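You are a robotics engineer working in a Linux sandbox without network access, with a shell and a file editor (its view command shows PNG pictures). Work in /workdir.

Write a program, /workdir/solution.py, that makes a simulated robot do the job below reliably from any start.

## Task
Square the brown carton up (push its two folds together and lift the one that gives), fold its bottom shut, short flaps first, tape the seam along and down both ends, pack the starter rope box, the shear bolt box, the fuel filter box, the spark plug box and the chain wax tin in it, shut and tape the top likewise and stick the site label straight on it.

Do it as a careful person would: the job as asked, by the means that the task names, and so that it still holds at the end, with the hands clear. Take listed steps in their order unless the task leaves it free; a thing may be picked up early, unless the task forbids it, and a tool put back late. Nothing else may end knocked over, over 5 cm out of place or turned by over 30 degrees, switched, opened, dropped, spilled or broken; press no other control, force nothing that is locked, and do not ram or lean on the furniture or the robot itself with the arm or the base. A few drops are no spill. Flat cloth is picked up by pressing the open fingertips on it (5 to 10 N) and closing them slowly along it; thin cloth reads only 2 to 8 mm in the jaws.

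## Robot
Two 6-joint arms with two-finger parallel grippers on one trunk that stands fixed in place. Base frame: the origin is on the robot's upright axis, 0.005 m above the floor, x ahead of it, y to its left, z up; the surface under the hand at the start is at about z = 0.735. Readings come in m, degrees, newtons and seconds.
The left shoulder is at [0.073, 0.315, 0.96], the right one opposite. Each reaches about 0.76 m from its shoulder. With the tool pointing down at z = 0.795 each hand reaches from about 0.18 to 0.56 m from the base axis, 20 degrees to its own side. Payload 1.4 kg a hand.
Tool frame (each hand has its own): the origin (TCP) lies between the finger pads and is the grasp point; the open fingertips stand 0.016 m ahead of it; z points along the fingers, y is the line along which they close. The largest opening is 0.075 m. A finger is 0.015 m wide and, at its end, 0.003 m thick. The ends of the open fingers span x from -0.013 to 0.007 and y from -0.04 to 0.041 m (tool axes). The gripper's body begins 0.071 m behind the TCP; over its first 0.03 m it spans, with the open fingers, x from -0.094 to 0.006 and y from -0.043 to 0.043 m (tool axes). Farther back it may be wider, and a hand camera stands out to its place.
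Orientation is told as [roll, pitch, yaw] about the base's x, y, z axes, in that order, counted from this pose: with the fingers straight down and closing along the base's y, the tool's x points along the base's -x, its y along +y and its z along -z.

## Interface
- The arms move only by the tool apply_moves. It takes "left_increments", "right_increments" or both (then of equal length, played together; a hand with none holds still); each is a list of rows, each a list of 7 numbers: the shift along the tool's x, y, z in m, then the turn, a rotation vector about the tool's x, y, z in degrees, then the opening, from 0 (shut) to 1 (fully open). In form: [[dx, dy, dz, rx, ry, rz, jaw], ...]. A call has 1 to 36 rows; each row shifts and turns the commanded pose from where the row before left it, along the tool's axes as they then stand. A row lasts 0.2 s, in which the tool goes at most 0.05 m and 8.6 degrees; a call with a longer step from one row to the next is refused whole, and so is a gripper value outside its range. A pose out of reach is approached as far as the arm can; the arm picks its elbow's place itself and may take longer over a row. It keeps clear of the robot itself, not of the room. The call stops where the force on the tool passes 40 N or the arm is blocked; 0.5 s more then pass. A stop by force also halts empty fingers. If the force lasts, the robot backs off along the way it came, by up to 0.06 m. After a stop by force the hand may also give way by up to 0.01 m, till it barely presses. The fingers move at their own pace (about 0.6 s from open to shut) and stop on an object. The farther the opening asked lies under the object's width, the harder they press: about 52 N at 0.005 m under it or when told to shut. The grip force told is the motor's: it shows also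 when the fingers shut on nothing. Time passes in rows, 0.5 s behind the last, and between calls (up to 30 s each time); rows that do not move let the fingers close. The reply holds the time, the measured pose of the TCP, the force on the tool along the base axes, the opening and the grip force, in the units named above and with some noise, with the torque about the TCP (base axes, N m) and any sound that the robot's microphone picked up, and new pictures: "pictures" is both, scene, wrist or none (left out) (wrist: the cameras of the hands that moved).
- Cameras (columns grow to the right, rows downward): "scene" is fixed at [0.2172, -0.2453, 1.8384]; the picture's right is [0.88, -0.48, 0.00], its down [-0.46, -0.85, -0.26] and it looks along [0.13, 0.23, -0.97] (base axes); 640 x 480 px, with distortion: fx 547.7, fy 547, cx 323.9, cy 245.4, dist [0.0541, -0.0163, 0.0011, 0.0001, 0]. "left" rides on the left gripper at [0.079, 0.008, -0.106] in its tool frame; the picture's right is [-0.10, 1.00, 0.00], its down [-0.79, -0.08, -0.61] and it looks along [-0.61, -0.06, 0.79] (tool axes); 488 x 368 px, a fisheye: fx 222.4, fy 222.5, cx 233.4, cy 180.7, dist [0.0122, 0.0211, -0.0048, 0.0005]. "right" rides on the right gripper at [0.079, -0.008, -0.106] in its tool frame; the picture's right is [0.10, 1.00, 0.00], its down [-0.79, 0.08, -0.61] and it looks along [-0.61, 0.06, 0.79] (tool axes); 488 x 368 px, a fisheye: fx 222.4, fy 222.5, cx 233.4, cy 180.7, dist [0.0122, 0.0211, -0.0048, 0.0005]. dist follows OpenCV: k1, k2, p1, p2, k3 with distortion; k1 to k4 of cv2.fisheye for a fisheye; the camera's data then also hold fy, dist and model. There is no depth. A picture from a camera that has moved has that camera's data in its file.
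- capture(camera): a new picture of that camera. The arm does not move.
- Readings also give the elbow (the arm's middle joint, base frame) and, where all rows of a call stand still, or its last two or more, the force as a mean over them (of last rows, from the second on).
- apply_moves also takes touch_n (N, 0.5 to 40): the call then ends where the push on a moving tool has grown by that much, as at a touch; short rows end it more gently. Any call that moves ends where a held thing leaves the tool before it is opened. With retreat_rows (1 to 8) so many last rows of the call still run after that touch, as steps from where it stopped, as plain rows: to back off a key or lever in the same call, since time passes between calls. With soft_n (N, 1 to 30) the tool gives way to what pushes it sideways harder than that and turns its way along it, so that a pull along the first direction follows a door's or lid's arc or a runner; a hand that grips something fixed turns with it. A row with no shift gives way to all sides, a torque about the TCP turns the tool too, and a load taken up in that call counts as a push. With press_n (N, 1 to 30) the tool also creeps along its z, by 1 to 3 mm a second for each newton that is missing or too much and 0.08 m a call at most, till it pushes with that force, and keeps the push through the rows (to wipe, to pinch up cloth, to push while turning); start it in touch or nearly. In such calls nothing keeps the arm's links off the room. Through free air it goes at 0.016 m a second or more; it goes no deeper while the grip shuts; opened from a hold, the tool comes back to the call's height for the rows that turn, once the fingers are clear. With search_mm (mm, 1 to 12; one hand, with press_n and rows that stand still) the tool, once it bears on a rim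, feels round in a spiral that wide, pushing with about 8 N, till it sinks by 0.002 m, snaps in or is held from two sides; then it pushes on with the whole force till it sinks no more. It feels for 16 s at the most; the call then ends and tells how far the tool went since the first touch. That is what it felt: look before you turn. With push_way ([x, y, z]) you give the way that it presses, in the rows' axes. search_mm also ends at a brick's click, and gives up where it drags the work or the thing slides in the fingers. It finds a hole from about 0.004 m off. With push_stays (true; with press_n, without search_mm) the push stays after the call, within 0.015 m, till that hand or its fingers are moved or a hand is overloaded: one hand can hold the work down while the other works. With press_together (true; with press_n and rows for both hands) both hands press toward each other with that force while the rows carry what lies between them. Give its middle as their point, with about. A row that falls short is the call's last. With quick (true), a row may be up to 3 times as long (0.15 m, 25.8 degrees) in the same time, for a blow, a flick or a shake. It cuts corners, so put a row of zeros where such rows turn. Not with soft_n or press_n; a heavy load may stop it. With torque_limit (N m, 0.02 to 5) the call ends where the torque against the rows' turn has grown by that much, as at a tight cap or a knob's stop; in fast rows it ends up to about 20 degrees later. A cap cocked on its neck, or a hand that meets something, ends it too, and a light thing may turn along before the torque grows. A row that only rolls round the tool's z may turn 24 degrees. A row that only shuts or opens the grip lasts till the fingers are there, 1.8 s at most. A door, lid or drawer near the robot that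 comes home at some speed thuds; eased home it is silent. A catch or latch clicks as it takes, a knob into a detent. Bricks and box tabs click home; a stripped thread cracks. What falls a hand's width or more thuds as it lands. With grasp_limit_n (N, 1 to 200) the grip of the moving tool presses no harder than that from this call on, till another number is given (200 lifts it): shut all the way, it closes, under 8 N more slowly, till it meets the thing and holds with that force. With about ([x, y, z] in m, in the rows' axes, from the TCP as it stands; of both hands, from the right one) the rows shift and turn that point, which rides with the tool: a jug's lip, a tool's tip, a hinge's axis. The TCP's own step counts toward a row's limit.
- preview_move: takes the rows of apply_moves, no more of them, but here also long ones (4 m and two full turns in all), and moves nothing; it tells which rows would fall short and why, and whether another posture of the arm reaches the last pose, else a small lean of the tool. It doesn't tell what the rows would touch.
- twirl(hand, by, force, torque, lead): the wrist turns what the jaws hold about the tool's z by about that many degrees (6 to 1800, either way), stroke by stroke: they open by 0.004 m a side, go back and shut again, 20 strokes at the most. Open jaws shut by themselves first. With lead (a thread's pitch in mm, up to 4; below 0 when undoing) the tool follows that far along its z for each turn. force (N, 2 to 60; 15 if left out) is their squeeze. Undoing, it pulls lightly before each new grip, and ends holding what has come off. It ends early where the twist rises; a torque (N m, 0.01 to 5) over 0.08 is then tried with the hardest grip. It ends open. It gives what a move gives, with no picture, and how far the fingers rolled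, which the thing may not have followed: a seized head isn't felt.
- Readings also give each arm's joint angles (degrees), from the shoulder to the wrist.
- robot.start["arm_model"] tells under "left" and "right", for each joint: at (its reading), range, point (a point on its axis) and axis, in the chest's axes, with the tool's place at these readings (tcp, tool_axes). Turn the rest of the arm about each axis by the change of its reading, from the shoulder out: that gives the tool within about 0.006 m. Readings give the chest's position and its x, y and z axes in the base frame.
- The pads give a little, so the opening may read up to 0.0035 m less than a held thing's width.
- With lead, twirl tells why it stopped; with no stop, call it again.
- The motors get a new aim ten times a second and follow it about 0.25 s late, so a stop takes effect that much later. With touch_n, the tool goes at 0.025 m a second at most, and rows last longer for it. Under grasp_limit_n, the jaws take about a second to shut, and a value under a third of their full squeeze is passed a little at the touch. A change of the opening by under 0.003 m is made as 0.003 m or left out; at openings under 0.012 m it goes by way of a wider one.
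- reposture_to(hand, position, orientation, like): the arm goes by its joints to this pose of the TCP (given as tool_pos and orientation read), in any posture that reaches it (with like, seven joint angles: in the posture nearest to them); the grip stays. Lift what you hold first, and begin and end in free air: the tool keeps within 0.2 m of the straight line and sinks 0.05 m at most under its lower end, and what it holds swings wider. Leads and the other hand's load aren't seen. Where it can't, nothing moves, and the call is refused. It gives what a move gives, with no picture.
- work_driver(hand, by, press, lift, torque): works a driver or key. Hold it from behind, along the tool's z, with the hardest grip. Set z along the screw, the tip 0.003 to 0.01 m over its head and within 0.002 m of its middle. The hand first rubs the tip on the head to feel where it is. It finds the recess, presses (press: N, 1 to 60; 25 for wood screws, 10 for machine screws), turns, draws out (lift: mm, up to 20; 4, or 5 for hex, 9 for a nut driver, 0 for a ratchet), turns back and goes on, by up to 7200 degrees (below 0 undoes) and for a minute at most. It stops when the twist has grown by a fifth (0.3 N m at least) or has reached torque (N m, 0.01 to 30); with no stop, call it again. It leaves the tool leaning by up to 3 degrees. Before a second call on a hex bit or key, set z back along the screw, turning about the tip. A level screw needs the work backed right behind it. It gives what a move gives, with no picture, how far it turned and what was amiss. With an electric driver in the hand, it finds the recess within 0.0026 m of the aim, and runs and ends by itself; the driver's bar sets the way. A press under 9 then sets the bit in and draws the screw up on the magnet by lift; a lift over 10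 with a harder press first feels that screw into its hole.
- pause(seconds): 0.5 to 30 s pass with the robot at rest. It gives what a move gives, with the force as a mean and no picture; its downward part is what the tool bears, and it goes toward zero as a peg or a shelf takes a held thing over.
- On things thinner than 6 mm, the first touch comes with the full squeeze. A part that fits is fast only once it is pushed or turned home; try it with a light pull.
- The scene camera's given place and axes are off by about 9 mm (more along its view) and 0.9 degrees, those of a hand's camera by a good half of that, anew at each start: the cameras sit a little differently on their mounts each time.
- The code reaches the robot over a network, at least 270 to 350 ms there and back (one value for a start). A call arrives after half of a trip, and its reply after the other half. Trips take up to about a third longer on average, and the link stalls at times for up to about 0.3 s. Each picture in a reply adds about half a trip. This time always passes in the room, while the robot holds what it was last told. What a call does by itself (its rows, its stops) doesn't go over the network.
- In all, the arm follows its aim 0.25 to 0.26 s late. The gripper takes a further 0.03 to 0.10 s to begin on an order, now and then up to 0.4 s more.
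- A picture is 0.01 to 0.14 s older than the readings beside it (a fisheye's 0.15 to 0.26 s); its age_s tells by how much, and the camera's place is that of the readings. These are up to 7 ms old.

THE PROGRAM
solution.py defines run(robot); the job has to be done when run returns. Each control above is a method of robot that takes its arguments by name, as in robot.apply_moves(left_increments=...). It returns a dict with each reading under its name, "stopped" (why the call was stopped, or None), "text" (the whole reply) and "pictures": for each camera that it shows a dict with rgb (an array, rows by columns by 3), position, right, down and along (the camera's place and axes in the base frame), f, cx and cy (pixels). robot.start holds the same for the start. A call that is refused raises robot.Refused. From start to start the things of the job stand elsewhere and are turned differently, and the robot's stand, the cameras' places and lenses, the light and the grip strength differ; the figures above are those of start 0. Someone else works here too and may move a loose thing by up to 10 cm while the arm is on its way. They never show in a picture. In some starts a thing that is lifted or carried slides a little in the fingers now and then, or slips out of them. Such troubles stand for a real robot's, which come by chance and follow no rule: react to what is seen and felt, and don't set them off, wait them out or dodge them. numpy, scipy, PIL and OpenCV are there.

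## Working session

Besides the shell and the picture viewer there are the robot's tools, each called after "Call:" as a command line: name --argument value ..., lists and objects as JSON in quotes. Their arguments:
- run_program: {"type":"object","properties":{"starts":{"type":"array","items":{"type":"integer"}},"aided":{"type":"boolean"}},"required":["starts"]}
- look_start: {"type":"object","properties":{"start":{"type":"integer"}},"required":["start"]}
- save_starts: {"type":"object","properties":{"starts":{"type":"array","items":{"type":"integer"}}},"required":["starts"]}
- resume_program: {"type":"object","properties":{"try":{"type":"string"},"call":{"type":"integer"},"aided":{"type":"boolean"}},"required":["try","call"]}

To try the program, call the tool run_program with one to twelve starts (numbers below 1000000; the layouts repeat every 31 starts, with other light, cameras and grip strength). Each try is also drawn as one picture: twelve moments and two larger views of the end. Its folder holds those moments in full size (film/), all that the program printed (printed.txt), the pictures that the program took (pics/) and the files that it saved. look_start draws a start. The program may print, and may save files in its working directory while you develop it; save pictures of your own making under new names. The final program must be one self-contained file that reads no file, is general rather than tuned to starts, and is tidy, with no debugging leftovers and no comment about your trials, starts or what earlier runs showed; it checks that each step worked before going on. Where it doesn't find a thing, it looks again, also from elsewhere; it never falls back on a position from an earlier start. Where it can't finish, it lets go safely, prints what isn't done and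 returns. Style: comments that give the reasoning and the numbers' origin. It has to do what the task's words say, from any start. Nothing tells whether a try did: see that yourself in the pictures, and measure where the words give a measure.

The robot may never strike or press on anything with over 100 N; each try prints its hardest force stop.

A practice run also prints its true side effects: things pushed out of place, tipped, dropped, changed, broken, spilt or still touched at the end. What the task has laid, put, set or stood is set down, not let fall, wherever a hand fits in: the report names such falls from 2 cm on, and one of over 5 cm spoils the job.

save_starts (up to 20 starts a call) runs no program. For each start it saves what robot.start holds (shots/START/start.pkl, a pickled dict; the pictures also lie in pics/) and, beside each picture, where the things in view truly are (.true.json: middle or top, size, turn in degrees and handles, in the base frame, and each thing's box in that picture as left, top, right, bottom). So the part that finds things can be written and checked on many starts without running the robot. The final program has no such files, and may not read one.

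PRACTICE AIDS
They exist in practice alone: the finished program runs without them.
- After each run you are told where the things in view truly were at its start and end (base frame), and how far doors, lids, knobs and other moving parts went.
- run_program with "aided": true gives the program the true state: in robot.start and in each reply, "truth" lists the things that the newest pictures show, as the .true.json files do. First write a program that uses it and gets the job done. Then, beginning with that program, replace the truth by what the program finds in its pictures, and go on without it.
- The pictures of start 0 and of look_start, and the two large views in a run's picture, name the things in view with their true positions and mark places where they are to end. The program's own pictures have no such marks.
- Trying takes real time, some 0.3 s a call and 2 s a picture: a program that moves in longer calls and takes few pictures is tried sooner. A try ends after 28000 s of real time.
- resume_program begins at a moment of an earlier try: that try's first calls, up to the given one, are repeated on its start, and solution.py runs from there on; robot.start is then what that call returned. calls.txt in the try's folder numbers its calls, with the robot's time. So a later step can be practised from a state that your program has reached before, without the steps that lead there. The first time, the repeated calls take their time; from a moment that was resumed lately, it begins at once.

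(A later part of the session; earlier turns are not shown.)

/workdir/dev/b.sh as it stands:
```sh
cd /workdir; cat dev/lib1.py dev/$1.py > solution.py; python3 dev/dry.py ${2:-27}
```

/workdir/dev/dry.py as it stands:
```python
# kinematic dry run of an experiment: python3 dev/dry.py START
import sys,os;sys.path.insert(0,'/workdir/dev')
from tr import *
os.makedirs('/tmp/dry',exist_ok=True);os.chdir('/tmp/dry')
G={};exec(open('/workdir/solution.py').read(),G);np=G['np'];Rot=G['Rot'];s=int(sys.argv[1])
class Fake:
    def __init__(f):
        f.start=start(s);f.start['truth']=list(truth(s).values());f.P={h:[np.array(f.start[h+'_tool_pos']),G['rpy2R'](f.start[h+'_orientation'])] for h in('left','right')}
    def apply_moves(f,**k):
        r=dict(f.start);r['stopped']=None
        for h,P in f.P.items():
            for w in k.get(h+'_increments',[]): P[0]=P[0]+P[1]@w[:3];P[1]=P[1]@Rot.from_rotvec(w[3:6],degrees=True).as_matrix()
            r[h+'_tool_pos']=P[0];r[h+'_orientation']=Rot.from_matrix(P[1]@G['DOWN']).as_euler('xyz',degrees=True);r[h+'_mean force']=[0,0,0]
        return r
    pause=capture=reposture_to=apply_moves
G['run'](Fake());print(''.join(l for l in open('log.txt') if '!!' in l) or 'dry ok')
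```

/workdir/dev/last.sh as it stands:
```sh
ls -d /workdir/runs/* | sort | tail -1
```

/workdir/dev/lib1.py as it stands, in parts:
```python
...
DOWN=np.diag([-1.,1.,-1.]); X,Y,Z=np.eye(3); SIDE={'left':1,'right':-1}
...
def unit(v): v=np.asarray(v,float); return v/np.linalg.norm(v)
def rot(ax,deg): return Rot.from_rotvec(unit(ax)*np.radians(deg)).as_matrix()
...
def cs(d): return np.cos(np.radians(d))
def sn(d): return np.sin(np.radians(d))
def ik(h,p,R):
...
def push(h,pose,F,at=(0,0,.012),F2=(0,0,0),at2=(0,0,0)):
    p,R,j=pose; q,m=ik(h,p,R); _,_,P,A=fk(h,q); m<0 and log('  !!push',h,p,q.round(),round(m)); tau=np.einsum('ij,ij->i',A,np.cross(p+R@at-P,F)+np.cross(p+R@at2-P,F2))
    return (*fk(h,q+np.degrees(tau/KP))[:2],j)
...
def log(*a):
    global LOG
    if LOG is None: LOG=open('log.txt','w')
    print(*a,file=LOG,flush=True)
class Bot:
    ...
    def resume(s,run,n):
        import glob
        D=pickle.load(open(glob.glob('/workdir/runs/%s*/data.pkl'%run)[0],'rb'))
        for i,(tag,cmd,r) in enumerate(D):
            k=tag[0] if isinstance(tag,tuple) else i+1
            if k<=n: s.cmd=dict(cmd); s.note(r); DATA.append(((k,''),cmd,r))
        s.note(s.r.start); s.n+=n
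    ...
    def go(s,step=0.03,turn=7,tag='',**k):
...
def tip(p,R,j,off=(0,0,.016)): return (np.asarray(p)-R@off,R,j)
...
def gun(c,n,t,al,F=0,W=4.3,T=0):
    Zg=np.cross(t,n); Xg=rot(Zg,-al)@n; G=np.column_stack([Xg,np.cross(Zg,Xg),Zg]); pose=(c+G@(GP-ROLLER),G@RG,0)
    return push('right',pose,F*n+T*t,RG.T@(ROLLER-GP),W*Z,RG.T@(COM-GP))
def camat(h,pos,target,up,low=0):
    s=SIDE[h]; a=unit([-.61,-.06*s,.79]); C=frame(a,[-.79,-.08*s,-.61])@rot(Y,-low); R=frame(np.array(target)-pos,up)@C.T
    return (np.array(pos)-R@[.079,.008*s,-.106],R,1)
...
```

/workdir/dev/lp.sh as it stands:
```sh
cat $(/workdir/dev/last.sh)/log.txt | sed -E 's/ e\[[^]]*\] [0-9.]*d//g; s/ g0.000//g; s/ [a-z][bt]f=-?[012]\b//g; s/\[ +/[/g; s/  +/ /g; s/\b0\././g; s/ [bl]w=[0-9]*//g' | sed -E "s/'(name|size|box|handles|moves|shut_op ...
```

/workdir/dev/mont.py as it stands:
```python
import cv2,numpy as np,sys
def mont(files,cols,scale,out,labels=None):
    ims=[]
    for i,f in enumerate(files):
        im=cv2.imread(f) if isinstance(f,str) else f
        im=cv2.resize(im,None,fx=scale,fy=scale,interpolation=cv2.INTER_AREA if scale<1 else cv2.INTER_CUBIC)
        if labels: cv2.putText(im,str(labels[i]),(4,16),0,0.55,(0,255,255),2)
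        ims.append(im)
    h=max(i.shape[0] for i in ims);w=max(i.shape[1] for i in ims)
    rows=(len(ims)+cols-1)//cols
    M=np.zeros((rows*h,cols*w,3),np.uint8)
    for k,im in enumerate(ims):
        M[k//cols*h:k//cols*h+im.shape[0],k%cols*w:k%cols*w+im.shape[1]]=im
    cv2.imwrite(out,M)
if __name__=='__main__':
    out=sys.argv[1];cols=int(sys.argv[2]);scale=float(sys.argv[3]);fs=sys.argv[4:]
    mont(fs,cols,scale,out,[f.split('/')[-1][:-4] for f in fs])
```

Call:
resume_program --try "033_start27" --call 102 --aided true

```text
start 27: the program ran to its end; ended at 302 s after 6 calls; force stops 0; side effects: sp plug on the floor; sp carton front bottom is still touched; sp gun is still touched; picture: runs/034_start27/film.png
truly, at the start (base frame, m): brown carton middle [0.522, 0.052, 0.736], turned -84.0 degrees; starter rope box middle [0.53, 0.295, 0.746], turned -68.0 degrees; brown carton inside top [0.478, 0.047, 0.813], turned -84.0 degrees; shear bolt box middle [0.501, 0.492, 0.749], turned 57.0 degrees; fuel filter box middle [0.413, 0.349, 0.753], turned -27.0 degrees; spark plug box middle [0.375, 0.026, 0.747], turned 103.0 degrees; chain wax tin middle [0.483, -0.448, 0.752], turned -67.0 degrees; site label middle [0.669, 0.297, 0.809], turned -93.0 degrees; red tape gun middle [0.55, -0.296, 0.763], turned 11.0 degrees; brown carton right bottom flap middle [0.457, -0.141, 0.739], turned to -0.0 degrees (shut 90.0, open 0.0); brown carton back bottom flap middle [0.449, -0.106, 0.745], turned to 0.0 degrees (shut 90.0, open 0.0); brown carton right wall middle [0.542, -0.132, 0.739], turned to 2.0 degrees (shut 90.0, open 0.0); brown carton back wall middle [0.538, -0.097, 0.745], turned to 178.0 degrees (shut 90.0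, open 0.0)
truly, at the end (base frame, m): brown carton middle [0.442, 0.022, 0.861], turned -168.0 degrees; starter rope box middle [0.517, 0.29, 0.746], turned -69.0 degrees; brown carton inside top [0.459, -0.053, 0.905], turned -168.0 degrees; shear bolt box middle [0.501, 0.492, 0.749], turned 57.0 degrees; fuel filter box middle [0.413, 0.349, 0.753], turned -27.0 degrees; spark plug box middle [0.297, 0.184, 0.007], turned 50.0 degrees; chain wax tin middle [0.483, -0.448, 0.752], turned -67.0 degrees; site label middle [0.669, 0.297, 0.809], turned -93.0 degrees; brown carton front bottom flap middle [0.45, -0.016, 0.911], turned to 90.4 degrees (shut 90.0, open 0.0); brown carton left bottom flap middle [0.527, -0.037, 0.904], turned to 95.4 degrees (shut 90.0, open 0.0); red tape gun middle [0.529, -0.026, 1.097], turned 9.0 degrees; brown carton left wall middle [0.565, -0.03, 0.861], turned to 87.4 degrees (shut 90.0, open 0.0); brown carton back bottom flap middle [0.463, -0.103, 0.938], turned to 46.1 degrees (shut 90.0, open 0.0); brown carton right bottom flap middle [0.384, -0.071, 0.906], turned to 91.3 degrees (shut 90.0, open 0.0); brown carton back wall middle [0.468, -0.13, 0.86], turned to 92.6 degrees (shut 90.0, open 0.0); brown carton front top flap middle [0.442, 0.022, 0.772], turned to 0.3 degrees (shut 90.0, open 0.0)
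truly, parts that move: brown carton right bottom flap turns from 90 (shut) to 0 (open) degrees: -0 at the start, -0 to 91.4 on the way, 91.3 at the end; brown carton back bottom flap turns from 90 (shut) to 0 (open) degrees: 0 at the start, 0 to 90.4 on the way, 46.1 at the end; brown carton right wall turns from 90 (shut) to 0 (open) degrees: 2 at the start, 2 to 87.4 on the way, 87.4 at the end; brown carton back wall turns from 90 (shut) to 0 (open) degrees: 178 at the start, 92.6 to 178 on the way, 92.6 at the end; brown carton front bottom flap turns from 90 (shut) to 0 (open) degrees: 84.5 at the start, 53.2 to 90.5 on the way, 90.4 at the end; brown carton left bottom flap turns from 90 (shut) to 0 (open) degrees: 95.4 at the start, 95.4 to 95.4 on the way, 95.4 at the end; brown carton left wall turns from 90 (shut) to 0 (open) degrees: 87.4 at the start, 87.4 to 87.4 on the way, 87.4 at the end; brown carton front top flap turns from 90 (shut) to 0 (open) degrees: 1 at the start, 0.3 to 1 on the way, 0.3 at the end
```

```bash
cd /workdir; bash dev/lp.sh; python3 dev/sm.py -c left,scene -l 8 -n 4 -p .53,-.05,.93 -w .35 -s 440
```

```text
#103 t=279 |l p[.474 .007 .929] F[0 1 15] 
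#105 over t=293 |l p[.475 .006 .929] F[-1 2 16] |r p[.49 -.032 1.042] F[0 0 -2] g0.022 bbf=47 fbf=90 lbf=95 rbf=91 in=[.465, -.051, .905] -167.0
 [.536, -.024, 1.017] 7.0 87 [.863, 1.171] []
#106 press t=296 |l p[.475 .006 .929] F[-1 1 14] |r p[.476 -.034 1.045] F[9 3 -1] g0.022 bbf=47 fbf=90 lbf=95 rbf=91 in=[.465, -.051, .905] -167.0
 [.525, -.027, 1.022] 8.0 88 [.871, 1.172] []
#107 up t=299 |l p[.475 .006 .929] F[-1 1 14] |r p[.469 -.037 1.067] F[5 0 -5] g0.022 {'heard': 'rip'} bbf=46 fbf=90 lbf=95 rbf=91 in=[.459, -.053, .905] -168.0
 [.517, -.031, 1.039] 8.0 88 [.885, 1.194] []
#108 off t=302 |l p[.475 .006 .929] F[-2 1 15] |r p[.481 -.035 1.12 ] F[-4 0 -5] g0.022 bbf=46 fbf=90 lbf=95 rbf=91 in=[.459, -.053, .905] -168.0
 [.529, -.026, 1.097] 9.0 89 [.948, 1.247] []
```

View /workdir/v/a.png

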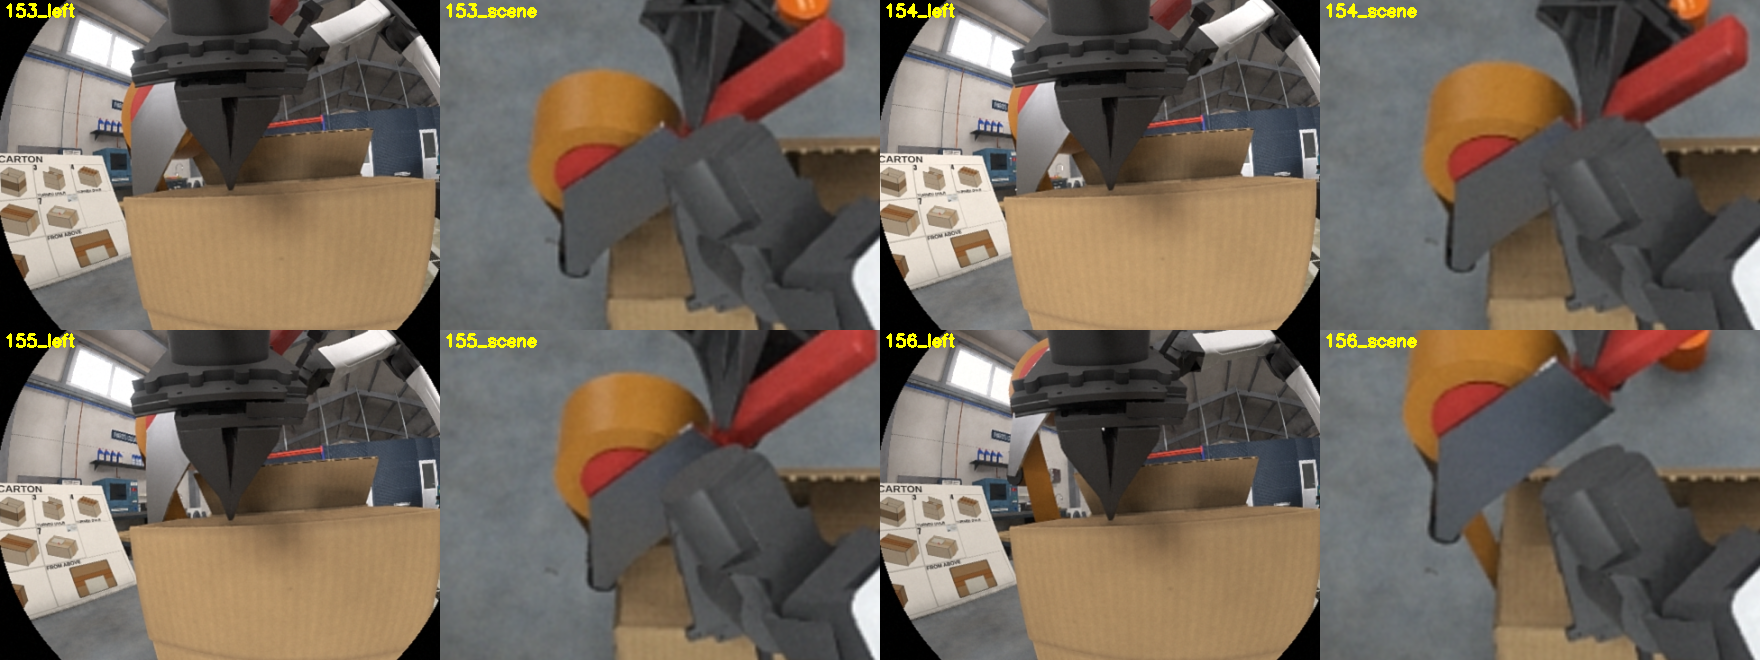

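```bash
cd /workdir
ls runs/034*/film
```

```text
00_239s.png
01_252s.png
02_266s.png
03_266s.png
04_272s.png
05_287s.png
06_293s.png
07_296s.png
08_299s.png
09_299s.png
10_302s.png
11_302s.png
```

View /workdir/runs/034_start27/film.png

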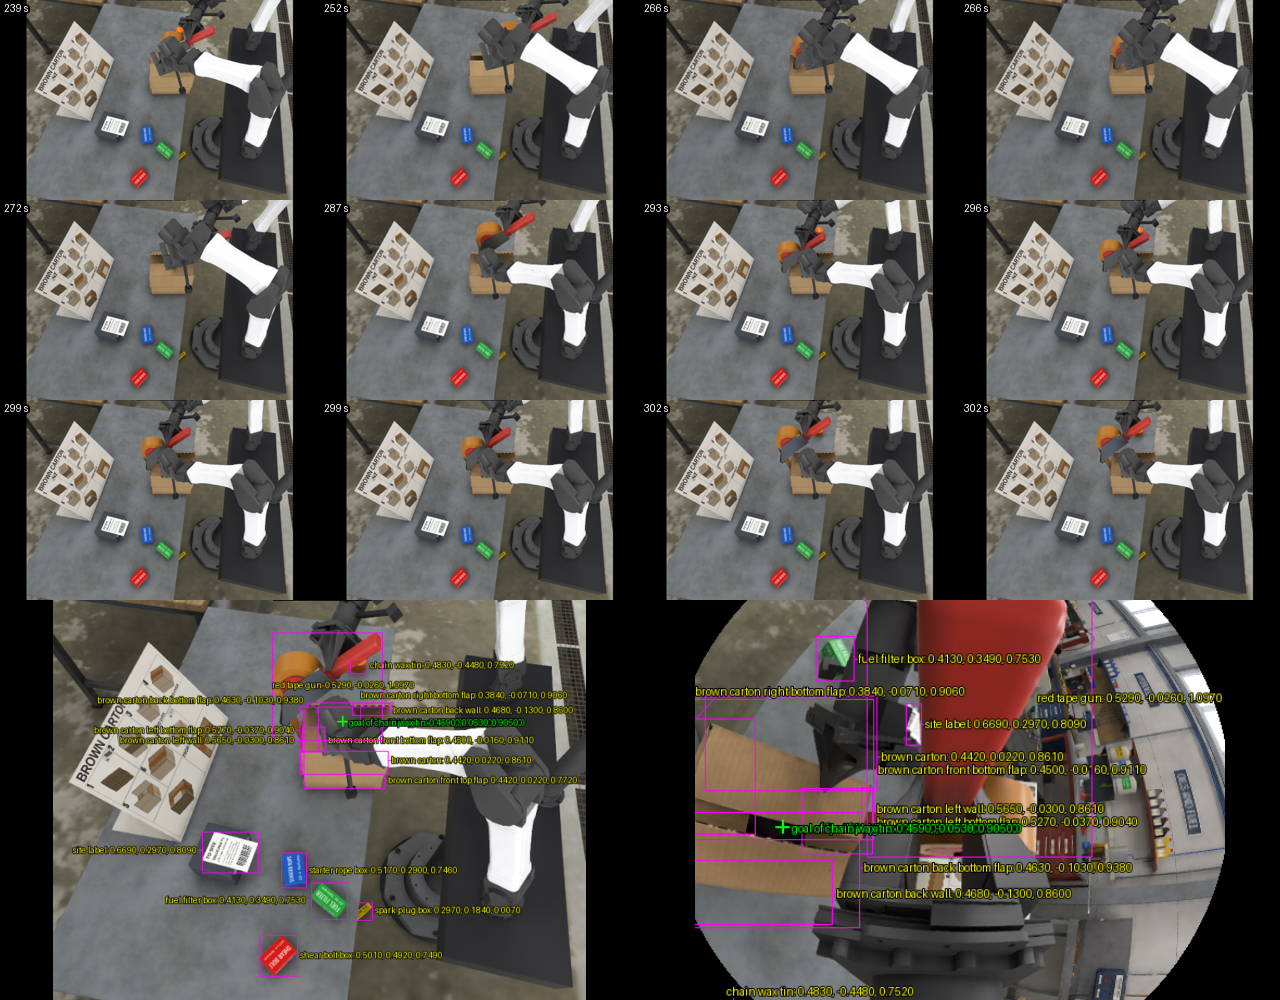

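```bash
cd /workdir; cat > dev/e19.py <<'E'
def run(robot):
    b=Bot(robot); b.resume('034',108); z0=.734
    t=-rot(Z,12)@X; w=rot(Z,12)@Y; c=np.array([.456,-.054,z0+.1775])
    s=c+.008*w; N=(None,None,None); tg=-rot(Z,16)@X
    def H(h,d,z,pitch=45,fh=0,fv=0,along=0,j=0,x=0):
        s=SIDE[h]; i=-s*w
        return push(h,tip(c+along*t-d*i+z*Z,rot(Z,-s*65)@rot(Y,-pitch)@DOWN,j,(x,0,.016)),fh*i-fv*Z,(0,0,.016))
    def G(tag,*P): b.go(right=list(P),left=N,step=.008,tag=tag,pictures='both'); g=b.T['red tape gun']; log('   ',g['centre'],g['yaw'],g.get('tilt'),g.get('foot_top_z'),[n for n in b.seen if 'tape' in n and 'gun' not in n])
    G('press',gun(s-.135*t+.075*Z-.012*w,-Z,tg,-45,0),gun(s-.098*t+.072*Z-.014*w,-Z,tg,-45,0),gun(s-.098*t+.04*Z-.005*w,-Z,tg,-45,5),gun(s-.098*t+.016*Z,-Z,tg,-45,10),gun(s-.098*t+.016*Z,-Z,tg,-45,17))
    b.go(left=[H('left',.04,.02,55,0,0,-.03),H('left',.08,.08,55,0,0,-.03),camat('left',c+.28*w+.18*Z+.06*t,c,Z,25)],step=.015,pictures='both')
    G('pull',gun(s-.0*t+.016*Z+.002*w,-Z,tg,-45,17,T=3))
    G('pull',gun(s+.095*t+.016*Z+.004*w,-Z,tg,-55,17,T=3))
E
bash dev/b.sh e19
```

```text
dry ok
```

Call:
resume_program --try "034_start27" --call 108 --aided true

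```text
start 27: the program ran to its end; ended at 325 s after 4 calls; force stops 0; side effects: sp plug on the floor; sp gun is still touched; picture: runs/035_start27/film.png
truly, at the start (base frame, m): brown carton middle [0.522, 0.052, 0.736], turned -84.0 degrees; starter rope box middle [0.53, 0.295, 0.746], turned -68.0 degrees; brown carton inside top [0.478, 0.047, 0.813], turned -84.0 degrees; shear bolt box middle [0.501, 0.492, 0.749], turned 57.0 degrees; fuel filter box middle [0.413, 0.349, 0.753], turned -27.0 degrees; spark plug box middle [0.375, 0.026, 0.747], turned 103.0 degrees; chain wax tin middle [0.483, -0.448, 0.752], turned -67.0 degrees; site label middle [0.669, 0.297, 0.809], turned -93.0 degrees; red tape gun middle [0.55, -0.296, 0.763], turned 11.0 degrees; brown carton right bottom flap middle [0.457, -0.141, 0.739], turned to -0.0 degrees (shut 90.0, open 0.0); brown carton back bottom flap middle [0.449, -0.106, 0.745], turned to 0.0 degrees (shut 90.0, open 0.0); brown carton right wall middle [0.542, -0.132, 0.739], turned to 2.0 degrees (shut 90.0, open 0.0); brown carton back wall middle [0.538, -0.097, 0.745], turned to 178.0 degrees (shut 90.0, open 0.0)
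truly, at the end (base frame, m): brown carton middle [0.433, 0.021, 0.867], turned -168.0 degrees; starter rope box middle [0.517, 0.29, 0.746], turned -69.0 degrees; brown carton inside top [0.446, -0.054, 0.912], turned -168.0 degrees; shear bolt box middle [0.501, 0.492, 0.749], turned 57.0 degrees; fuel filter box middle [0.413, 0.349, 0.753], turned -27.0 degrees; spark plug box middle [0.297, 0.184, 0.007], turned 50.0 degrees; chain wax tin middle [0.483, -0.448, 0.752], turned -67.0 degrees; site label middle [0.669, 0.297, 0.809], turned -93.0 degrees; red tape gun middle [0.267, -0.088, 1.045], turned 12.0 degrees; brown carton front bottom flap middle [0.438, -0.017, 0.917], turned to 90.5 degrees (shut 90.0, open 0.0); brown carton right bottom flap middle [0.371, -0.072, 0.908], turned to 91.3 degrees (shut 90.0, open 0.0); brown carton left bottom flap middle [0.515, -0.038, 0.915], turned to 95.4 degrees (shut 90.0, open 0.0); brown carton right wall middle [0.337, -0.078, 0.859], turned to 87.4 degrees (shut 90.0, open 0.0); brown carton back bottom flap middle [0.447, -0.094, 0.918], turned to 90.2 degrees (shut 90.0, open 0.0); brown carton left wall middle [0.555, -0.031, 0.875], turned to 87.4 degrees (shut 90.0, open 0.0); brown carton front top flap middle [0.439, 0.021, 0.778], turned to 0.0 degrees (shut 90.0, open 0.0)
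truly, parts that move: brown carton right bottom flap turns from 90 (shut) to 0 (open) degrees: -0 at the start, -0 to 91.4 on the way, 91.3 at the end; brown carton back bottom flap turns from 90 (shut) to 0 (open) degrees: 0 at the start, 0 to 90.2 on the way, 90.2 at the end; brown carton right wall turns from 90 (shut) to 0 (open) degrees: 2 at the start, 2 to 87.4 on the way, 87.4 at the end; brown carton back wall turns from 90 (shut) to 0 (open) degrees: 178 at the start, 92.6 to 178 on the way, 92.6 at the end; brown carton front bottom flap turns from 90 (shut) to 0 (open) degrees: 90.5 at the start, 90.4 to 90.5 on the way, 90.5 at the end; brown carton left bottom flap turns from 90 (shut) to 0 (open) degrees: 95.4 at the start, 95.4 to 95.4 on the way, 95.4 at the end; brown carton left wall turns from 90 (shut) to 0 (open) degrees: 87.4 at the start, 87.4 to 87.4 on the way, 87.4 at the end; brown carton front top flap turns from 90 (shut) to 0 (open) degrees: 1 at the start, 0 to 1 on the way, 0 at the end
```

```bash
cd /workdir; bash dev/lp.sh; python3 dev/sm.py -c left,scene -l 8 -n 4 -p .47,-.05,.93 -w .35 -s 440
```

```text
#109 press t=310 |l p[.475 .006 .929] F[-1 0 15] |r p[.439 -.06 1.082] F[-1 -1 12] g0.022 {'heard': 'rip'} bbf=90 fbf=90 lbf=95 rbf=91 in=[.459, -.054, .905] -168.0
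 [.483, -.05, 1.062] 10.0 88 [.907, 1.218] []
#110 t=316 |l p[.393 .084 1.066] F[2 0 0] g0.075 bbf=90 fbf=90 lbf=95 rbf=91 rw=87 in=[.459, -.054, .905] -168.0
#111 pull t=320 |l p[.394 .084 1.066] F[0 0 -1] g0.075 |r p[.342 -.076 1.08 ] F[2 -1 13] g0.023 {'heard': 'rip, rip, rip'} bbf=90 fbf=90 lbf=95 rbf=91 rw=87 in=[.459, -.054, .905] -168.0
 [.388, -.067, 1.06] 11.0 89 [.907, 1.213] []
#112 pull t=324 |l p[.394 .084 1.066] F[0 0 -2] g0.075 |r p[.219 -.098 1.056] F[2 1 11] g0.023 {'heard': 'rip, rip'} bbf=90 fbf=90 lbf=95 rbf=91 rw=87 in=[.446, -.054, .912] -168.0
 [.267, -.088, 1.045] 12.0 89 [.907, 1.183] []
```

View /workdir/v/a.png

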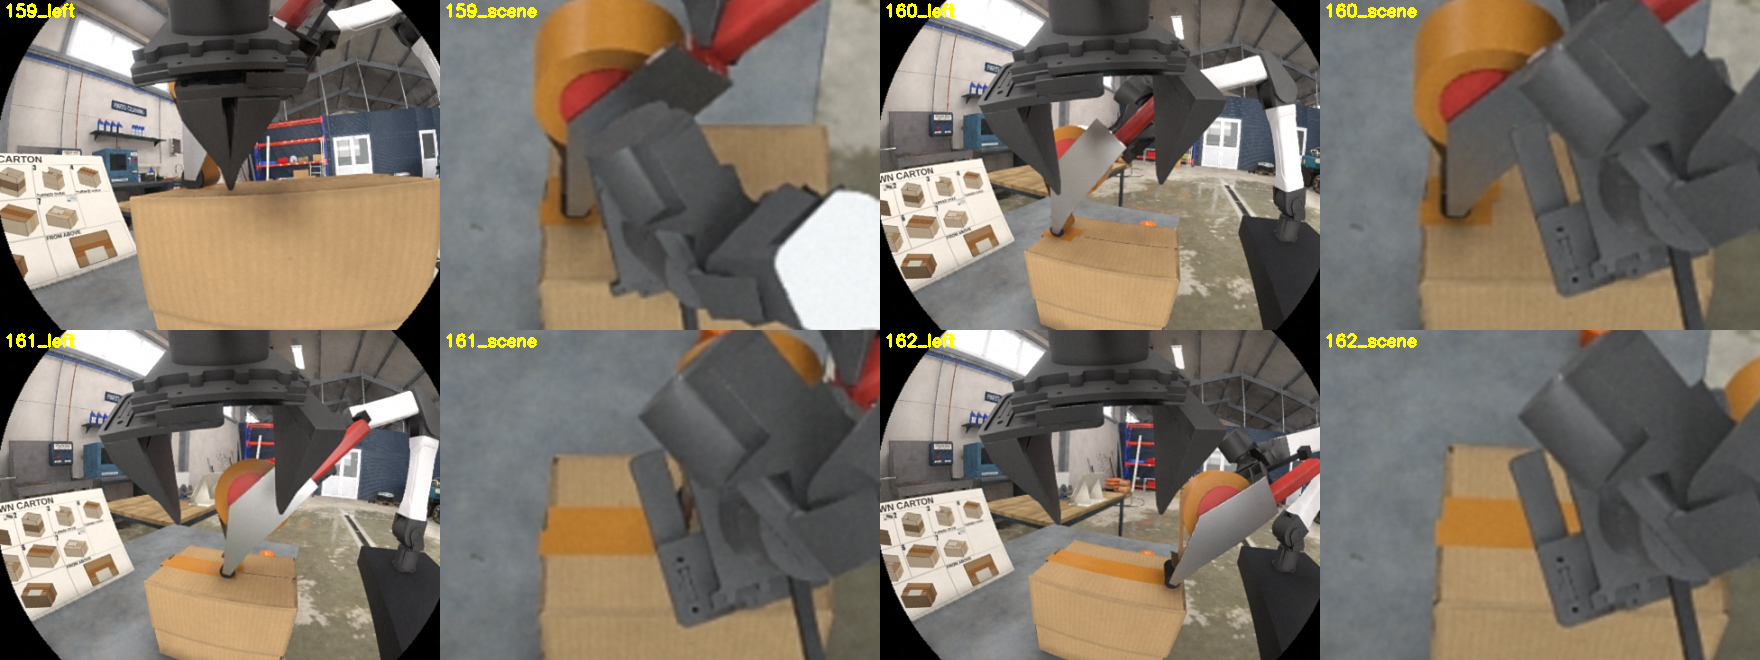

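```bash
cd /workdir; cat > dev/e20.py <<'E'
def run(robot):
    b=Bot(robot); b.resume('035',111); z0=.734
    t=-rot(Z,12)@X; w=rot(Z,12)@Y; c=np.array([.456,-.054,z0+.1775])
    s=c+.012*w; N=(None,None,None); tg=-rot(Z,15)@X
    def H(h,d,z,pitch=45,fh=0,fv=0,along=0,j=0,x=0):
        s=SIDE[h]; i=-s*w
        return push(h,tip(c+along*t-d*i+z*Z,rot(Z,-s*70)@rot(Y,-pitch)@DOWN,j,(x,0,.016)),fh*i-fv*Z,(0,0,.016))
    def G(tag,*P): b.go(right=list(P),left=N,step=.006,turn=3,tag=tag,pictures='both'); g=b.T['red tape gun']; log('   ',g['centre'],g['yaw'],g.get('tilt'),g.get('foot_top_z'),[n for n in b.seen if 'tape' in n and 'gun' not in n])
    G('pull',gun(s+.03*t+.016*Z,-Z,tg,-55,12,T=3))
    b.go(left=[H('left',.06,.07,40,0,0,-.05),H('left',.03,.02,40,0,0,-.05),H('left',.03,.004,40,0,12,-.05)],step=.015)
    G('pull',gun(s+.105*t+.016*Z,-Z,tg,-60,7,T=3))
    G('corner',*[gun(s+.114*t+.012*(cs(a)*Z+sn(a)*t),-cs(a)*Z-sn(a)*tg,cs(a)*tg-sn(a)*Z,-60+a,5,T=2) for a in (30,60,90)],gun(s+.126*t-.05*Z,-tg,-Z,30,5,T=2))
    for al in (45,58,70): G('tilt%d'%al,gun(s+.126*t-.05*Z,-tg,-Z,al,5,T=2))
    G('away',gun(s+.17*t-.05*Z,-tg,-Z,70,0,T=2))
E
bash dev/b.sh e20
```

```text
dry ok
```

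Call:
resume_program --try "035_start27" --call 111 --aided true

```text
start 27: the program ran to its end; ended at 350 s after 8 calls; force stops 0; side effects: sp plug on the floor; sp carton front bottom is still touched; sp gun is still touched; picture: runs/036_start27/film.png
truly, at the start (base frame, m): brown carton middle [0.522, 0.052, 0.736], turned -84.0 degrees; starter rope box middle [0.53, 0.295, 0.746], turned -68.0 degrees; brown carton inside top [0.478, 0.047, 0.813], turned -84.0 degrees; shear bolt box middle [0.501, 0.492, 0.749], turned 57.0 degrees; fuel filter box middle [0.413, 0.349, 0.753], turned -27.0 degrees; spark plug box middle [0.375, 0.026, 0.747], turned 103.0 degrees; chain wax tin middle [0.483, -0.448, 0.752], turned -67.0 degrees; site label middle [0.669, 0.297, 0.809], turned -93.0 degrees; red tape gun middle [0.55, -0.296, 0.763], turned 11.0 degrees; brown carton right bottom flap middle [0.457, -0.141, 0.739], turned to -0.0 degrees (shut 90.0, open 0.0); brown carton back bottom flap middle [0.449, -0.106, 0.745], turned to 0.0 degrees (shut 90.0, open 0.0); brown carton right wall middle [0.542, -0.132, 0.739], turned to 2.0 degrees (shut 90.0, open 0.0); brown carton back wall middle [0.538, -0.097, 0.745], turned to 178.0 degrees (shut 90.0, open 0.0)
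truly, at the end (base frame, m): brown carton middle [0.448, 0.018, 0.861], turned -166.0 degrees; starter rope box middle [0.517, 0.29, 0.746], turned -69.0 degrees; brown carton inside top [0.467, -0.056, 0.905], turned -166.0 degrees; shear bolt box middle [0.501, 0.492, 0.749], turned 57.0 degrees; fuel filter box middle [0.413, 0.349, 0.753], turned -27.0 degrees; spark plug box middle [0.297, 0.184, 0.007], turned 50.0 degrees; chain wax tin middle [0.483, -0.448, 0.752], turned -67.0 degrees; site label middle [0.669, 0.297, 0.809], turned -93.0 degrees; brown carton front bottom flap middle [0.458, -0.019, 0.911], turned to 90.4 degrees (shut 90.0, open 0.0); brown carton left bottom flap middle [0.535, -0.037, 0.904], turned to 95.4 degrees (shut 90.0, open 0.0); red tape gun middle [0.286, -0.085, 1.004], turned -4.0 degrees; brown carton left wall middle [0.572, -0.03, 0.86], turned to 87.4 degrees (shut 90.0, open 0.0); brown carton back bottom flap middle [0.47, -0.095, 0.911], turned to 90.2 degrees (shut 90.0, open 0.0); brown carton front top flap middle [0.448, 0.019, 0.772], turned to -0.6 degrees (shut 90.0, open 0.0); brown carton left top flap middle [0.572, -0.029, 0.776], turned to -0.0 degrees (shut 90.0, open 0.0); brown carton right wall middle [0.356, -0.085, 0.86], turned to 87.4 degrees (shut 90.0, open 0.0)
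truly, parts that move: brown carton right bottom flap turns from 90 (shut) to 0 (open) degrees: -0 at the start, -0 to 91.3 on the way, 91.2 at the end; brown carton back bottom flap turns from 90 (shut) to 0 (open) degrees: 0 at the start, 0 to 90.2 on the way, 90.2 at the end; brown carton right wall turns from 90 (shut) to 0 (open) degrees: 2 at the start, 2 to 87.4 on the way, 87.4 at the end; brown carton back wall turns from 90 (shut) to 0 (open) degrees: 178 at the start, 92.6 to 178 on the way, 92.6 at the end; brown carton front bottom flap turns from 90 (shut) to 0 (open) degrees: 90.4 at the start, 90.4 to 90.5 on the way, 90.4 at the end; brown carton left bottom flap turns from 90 (shut) to 0 (open) degrees: 95.4 at the start, 95.4 to 95.4 on the way, 95.4 at the end; brown carton left wall turns from 90 (shut) to 0 (open) degrees: 87.4 at the start, 87.4 to 87.4 on the way, 87.4 at the end; brown carton front top flap turns from 90 (shut) to 0 (open) degrees: 0.3 at the start, -0.8 to 0.3 on the way, -0.6 at the end
```

```bash
cd /workdir; bash dev/lp.sh; python3 dev/sm.py -c right,scene -l 12 -n 4 -p .35,-.07,.9 -w .35 -s 440
```

```text
#112 pull t=323 |l p[.394 .084 1.067] F[1 0 -2] g0.075 |r p[.28 -.084 1.061] F[2 -1 8] g0.023 {'heard': 'rip, rip'} bbf=90 fbf=90 lbf=95 rbf=91 rw=87 in=[.459, -.054, .905] -168.0
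 [.329, -.074, 1.047] 12.0 90 [.908, 1.186] []
#113 t=328 |l p[.491 .003 .931] F[1 0 16] 
#114 pull t=332 |l p[.491 .002 .931] F[0 0 16] |r p[.191 -.103 1.027] F[-1 -1 -4] g0.022 {'heard': 'rip, rip'} bbf=90 fbf=90 lbf=95 rbf=91 in=[.459, -.055, .905] -168.0
 [.237, -.095, 1.003] 10.0 90 [.851, 1.155] []
#115 corner t=337 |l p[.491 .002 .931] F[1 1 15] |r p[.19 -.107 .984] F[-3 -2 0] g0.022 bbf=90 fbf=90 lbf=95 rbf=91 in=[.459, -.055, .905] -168.0
 [.239, -.1, .97] 7.0 87 [.836, 1.104] []
#116 tilt45 t=340 |l p[.492 .002 .931] F[2 1 14] |r p[.226 -.099 1.01 ] F[-4 0 -6] g0.022 bbf=90 fbf=90 lbf=95 rbf=91 in=[.459, -.055, .905] -168.0
 [.27, -.093, .985] 5.0 85 [.829, 1.14] []
#117 tilt58 t=343 |l p[.493 .002 .931] F[0 0 14] |r p[.259 -.089 1.037] F[-8 -1 -6] g0.022 {'heard': 'snap'} bbf=90 fbf=90 lbf=95 rbf=91 in=[.461, -.056, .905] -167.0
 [.296, -.083, 1.003] 5.0 86 [.838, 1.167] []
#118 tilt70 t=346 |l p[.497 .002 .931] F[0 0 13] |r p[.295 -.078 1.058] F[-9 0 -3] g0.022 bbf=90 fbf=90 lbf=95 rbf=91 in=[.467, -.056, .905] -166.0
 [.325, -.072, 1.017] 5.0 86 [.85, 1.184] []
#119 away t=350 |l p[.497 .002 .931] F[0 1 13] |r p[.255 -.087 1.047] F[4 -1 -2] g0.022 bbf=90 fbf=90 lbf=95 rw=87 in=[.467, -.056, .905] -166.0
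 [.286, -.085, 1.004] -4.0 85 [.837, 1.171] []
```

View /workdir/v/a.png

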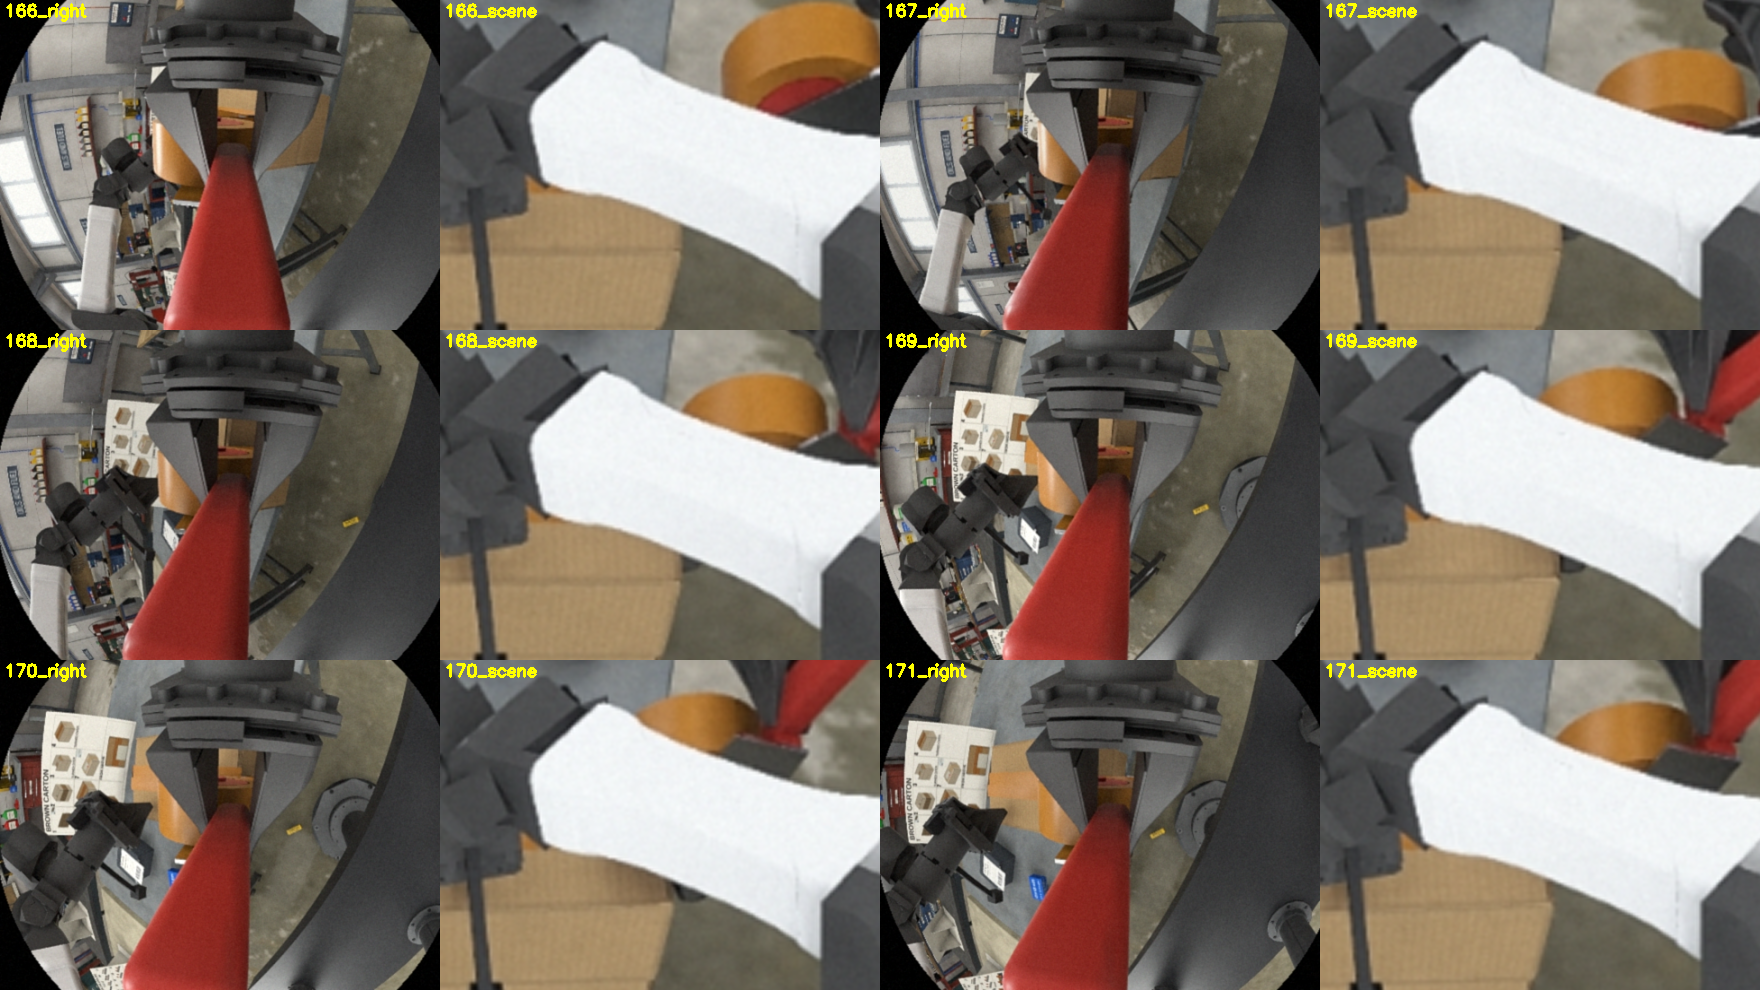

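```bash
cd /workdir; cat > dev/e21.py <<'E'
def run(robot):
    b=Bot(robot); b.resume('036',119); z0=.734
    t=-rot(Z,14)@X; w=rot(Z,14)@Y; c=np.array([.464,-.057,z0+.1775])
    R=b.cmd['left'][1]
    b.go(left=[(np.array([.495,.01,.96]),R,0),(np.array([.47,.1,1.02]),R,1)],step=.015)
    b.go(right=gun(c+.17*t+.05*Z-.12*w,-Z,t,-45))
    b.go(left=camat('left',[.26,.1,.93],[.42,-.09,.88],Z,28),step=.03,pictures='both')
    b.go(left=[(np.array([.47,.15,1.04]),R,1),camat('left',[.66,.1,.92],[.74,-.05,.89],Z,28)],step=.03,pictures='both')
E
bash dev/b.sh e21
```

```text
  !!IK left  7 16 [0.495 0.01  0.96 ] [ 29.  63.  14.  85.  69. -33.] -4
  !!push right [ 0.219 -0.242  1.121] [-35.  -8. 112. 115.  32.  -5.] -27
  !!IK right  5 6 [ 0.223 -0.238  1.135] [-35.  -8. 111. 118.  29.  -5.] -30
  !!IK left  17 18 [ 0.719 -0.012  0.959] [ 17.  76.  14.  27.  48. -13.] -38
```

```bash
cd /workdir; cat >> dev/lib1.py <<'E'
def viewpose(h,pos,target,zmin=.78):
    s=SIDE[h]; best=None
    for yaw in range(-130,131,10):
        for pitch in range(-20,111,10):
            for roll in (-30,0,30):
                R=rot(Z,yaw)@rot(Y,-pitch)@rot(Z,roll)@DOWN; p=np.array(pos)-R@[.079,.008*s,-.106]; d=R.T@unit(np.array(target)-pos)
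                sc=min(ik(h,p,R)[1],10)*5-np.degrees(np.arccos(d@unit([-.15,0,1])))-abs(roll)*.2
                if p[2]>zmin and (best is None or sc>best[0]): best=(sc,p,R)
    return best[1],best[2],0
E
cat > dev/e21.py <<'E'
def run(robot):
    b=Bot(robot); b.resume('036',119); z0=.734
    t=-rot(Z,14)@X; w=rot(Z,14)@Y; c=np.array([.464,-.057,z0+.1775])
    R=rot(Z,-65)@rot(Y,-42)@DOWN
    b.go(left=[(np.array([.495,.015,.96]),R,0),(np.array([.47,.1,1.02]),R,0)],step=.015)
    b.go(right=gun(c+.16*t+.05*Z-.12*w,-Z,-rot(Z,35)@X,-50))
    b.go(left=viewpose('left',[.26,.1,.95],[.35,-.085,.88],.97),step=.03,pictures='both')
    b.go(left=[(np.array([.47,.15,1.04]),R,0),viewpose('left',[.65,.1,.93],[.575,-.03,.88],.95)],step=.03,pictures='both')
E
bash dev/b.sh e21
```

```text
  !!push right [ 0.235 -0.284  1.111] [-32.  13.  97. 127.  43. -30.] -39
  !!IK right  6 7 [ 0.235 -0.279  1.128] [-32.  13.  96. 131.  41. -30.] -43
```

```bash
cd /workdir; sed -i 's/gun(c+.16\*t+.05\*Z-.12\*w,-Z,-rot(Z,35)@X,-50)/gun(c+.16*t+.03*Z-.12*w,-Z,-rot(Z,15)@X,-70)/' dev/e21.py; bash dev/b.sh e21
```

```text
  !!push right [ 0.175 -0.256  1.039] [-52.  -0. 137. 112.  34. -56.] -24
  !!IK right  6 7 [ 0.177 -0.254  1.053] [-52.  -1. 137. 116.  33. -56.] -28
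```

```bash
cd /workdir; sed -i 's/gun(c+.16\*t+.03\*Z-.12\*w,-Z,-rot(Z,15)@X,-70)/[gun(c+.16*t+.05*Z,-Z,t,-45),gun(c+.08*Z-.12*w,-Z,t,-55)]/' dev/e21.py; bash dev/b.sh e21
```

```text
dry ok
```

Call:
resume_program --try "036_start27" --call 119 --aided true

```text
start 27: the program ran to its end; ended at 364 s after 4 calls; force stops 0; side effects: sp plug on the floor; sp gun is still touched; picture: runs/037_start27/film.png
truly, at the start (base frame, m): brown carton middle [0.522, 0.052, 0.736], turned -84.0 degrees; starter rope box middle [0.53, 0.295, 0.746], turned -68.0 degrees; brown carton inside top [0.478, 0.047, 0.813], turned -84.0 degrees; shear bolt box middle [0.501, 0.492, 0.749], turned 57.0 degrees; fuel filter box middle [0.413, 0.349, 0.753], turned -27.0 degrees; spark plug box middle [0.375, 0.026, 0.747], turned 103.0 degrees; chain wax tin middle [0.483, -0.448, 0.752], turned -67.0 degrees; site label middle [0.669, 0.297, 0.809], turned -93.0 degrees; red tape gun middle [0.55, -0.296, 0.763], turned 11.0 degrees; brown carton right bottom flap middle [0.457, -0.141, 0.739], turned to -0.0 degrees (shut 90.0, open 0.0); brown carton back bottom flap middle [0.449, -0.106, 0.745], turned to 0.0 degrees (shut 90.0, open 0.0); brown carton right wall middle [0.542, -0.132, 0.739], turned to 2.0 degrees (shut 90.0, open 0.0); brown carton back wall middle [0.538, -0.097, 0.745], turned to 178.0 degrees (shut 90.0, open 0.0)
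truly, at the end (base frame, m): brown carton middle [0.446, 0.021, 0.861], turned -165.0 degrees; starter rope box middle [0.517, 0.29, 0.746], turned -69.0 degrees; brown carton inside top [0.465, -0.053, 0.905], turned -165.0 degrees; shear bolt box middle [0.501, 0.492, 0.749], turned 57.0 degrees; fuel filter box middle [0.413, 0.349, 0.753], turned -27.0 degrees; spark plug box middle [0.297, 0.184, 0.007], turned 50.0 degrees; chain wax tin middle [0.483, -0.448, 0.752], turned -67.0 degrees; site label middle [0.669, 0.297, 0.809], turned -93.0 degrees; red tape gun middle [0.399, -0.194, 1.105], turned 9.0 degrees; brown carton left bottom flap middle [0.533, -0.034, 0.904], turned to 95.4 degrees (shut 90.0, open 0.0); brown carton left wall middle [0.57, -0.026, 0.861], turned to 87.4 degrees (shut 90.0, open 0.0); brown carton front bottom flap middle [0.456, -0.016, 0.911], turned to 90.4 degrees (shut 90.0, open 0.0); brown carton back bottom flap middle [0.469, -0.092, 0.911], turned to 90.2 degrees (shut 90.0, open 0.0); brown carton left top flap middle [0.57, -0.026, 0.776], turned to -0.0 degrees (shut 90.0, open 0.0); brown carton back wall middle [0.478, -0.129, 0.86], turned to 92.6 degrees (shut 90.0, open 0.0); brown carton right bottom flap middle [0.391, -0.074, 0.907], turned to 91.2 degrees (shut 90.0, open 0.0)
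truly, parts that move: brown carton right bottom flap turns from 90 (shut) to 0 (open) degrees: -0 at the start, -0 to 91.3 on the way, 91.2 at the end; brown carton back bottom flap turns from 90 (shut) to 0 (open) degrees: 0 at the start, 0 to 90.2 on the way, 90.2 at the end; brown carton right wall turns from 90 (shut) to 0 (open) degrees: 2 at the start, 2 to 87.4 on the way, 87.4 at the end; brown carton back wall turns from 90 (shut) to 0 (open) degrees: 178 at the start, 92.6 to 178 on the way, 92.6 at the end; brown carton front bottom flap turns from 90 (shut) to 0 (open) degrees: 90.4 at the start, 90.4 to 90.5 on the way, 90.4 at the end; brown carton left bottom flap turns from 90 (shut) to 0 (open) degrees: 95.4 at the start, 95.4 to 95.4 on the way, 95.4 at the end; brown carton left wall turns from 90 (shut) to 0 (open) degrees: 87.4 at the start, 87.4 to 87.4 on the way, 87.4 at the end; brown carton front top flap turns from 90 (shut) to 0 (open) degrees: 0.3 at the start, -0.8 to 1.1 on the way, 1.1 at the end
```

```bash
cd /workdir; bash dev/lp.sh; python3 dev/sm.py -c left,scene -l 4 -n 2 -p .45,-.07,.9 -w .45 -s 600
```

```text
#120 t=354 |l p[.475 .099 1.018] F[3 -1 0] 
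#121 t=357 |r p[.353 -.205 1.123] F[-3 3 -6] g0.022 
#122 t=359 |l p[.32 -.014 .989] F[3 -1 2] bbf=90 fbf=90 lbf=95 rbf=91 rw=87 in=[.465, -.053, .905] -165.0
#123 t=364 |l p[.606 -.016 .956] F[-9 2 -2] bbf=90 fbf=90 lbf=95 rbf=91 in=[.465, -.053, .905] -165.0
```

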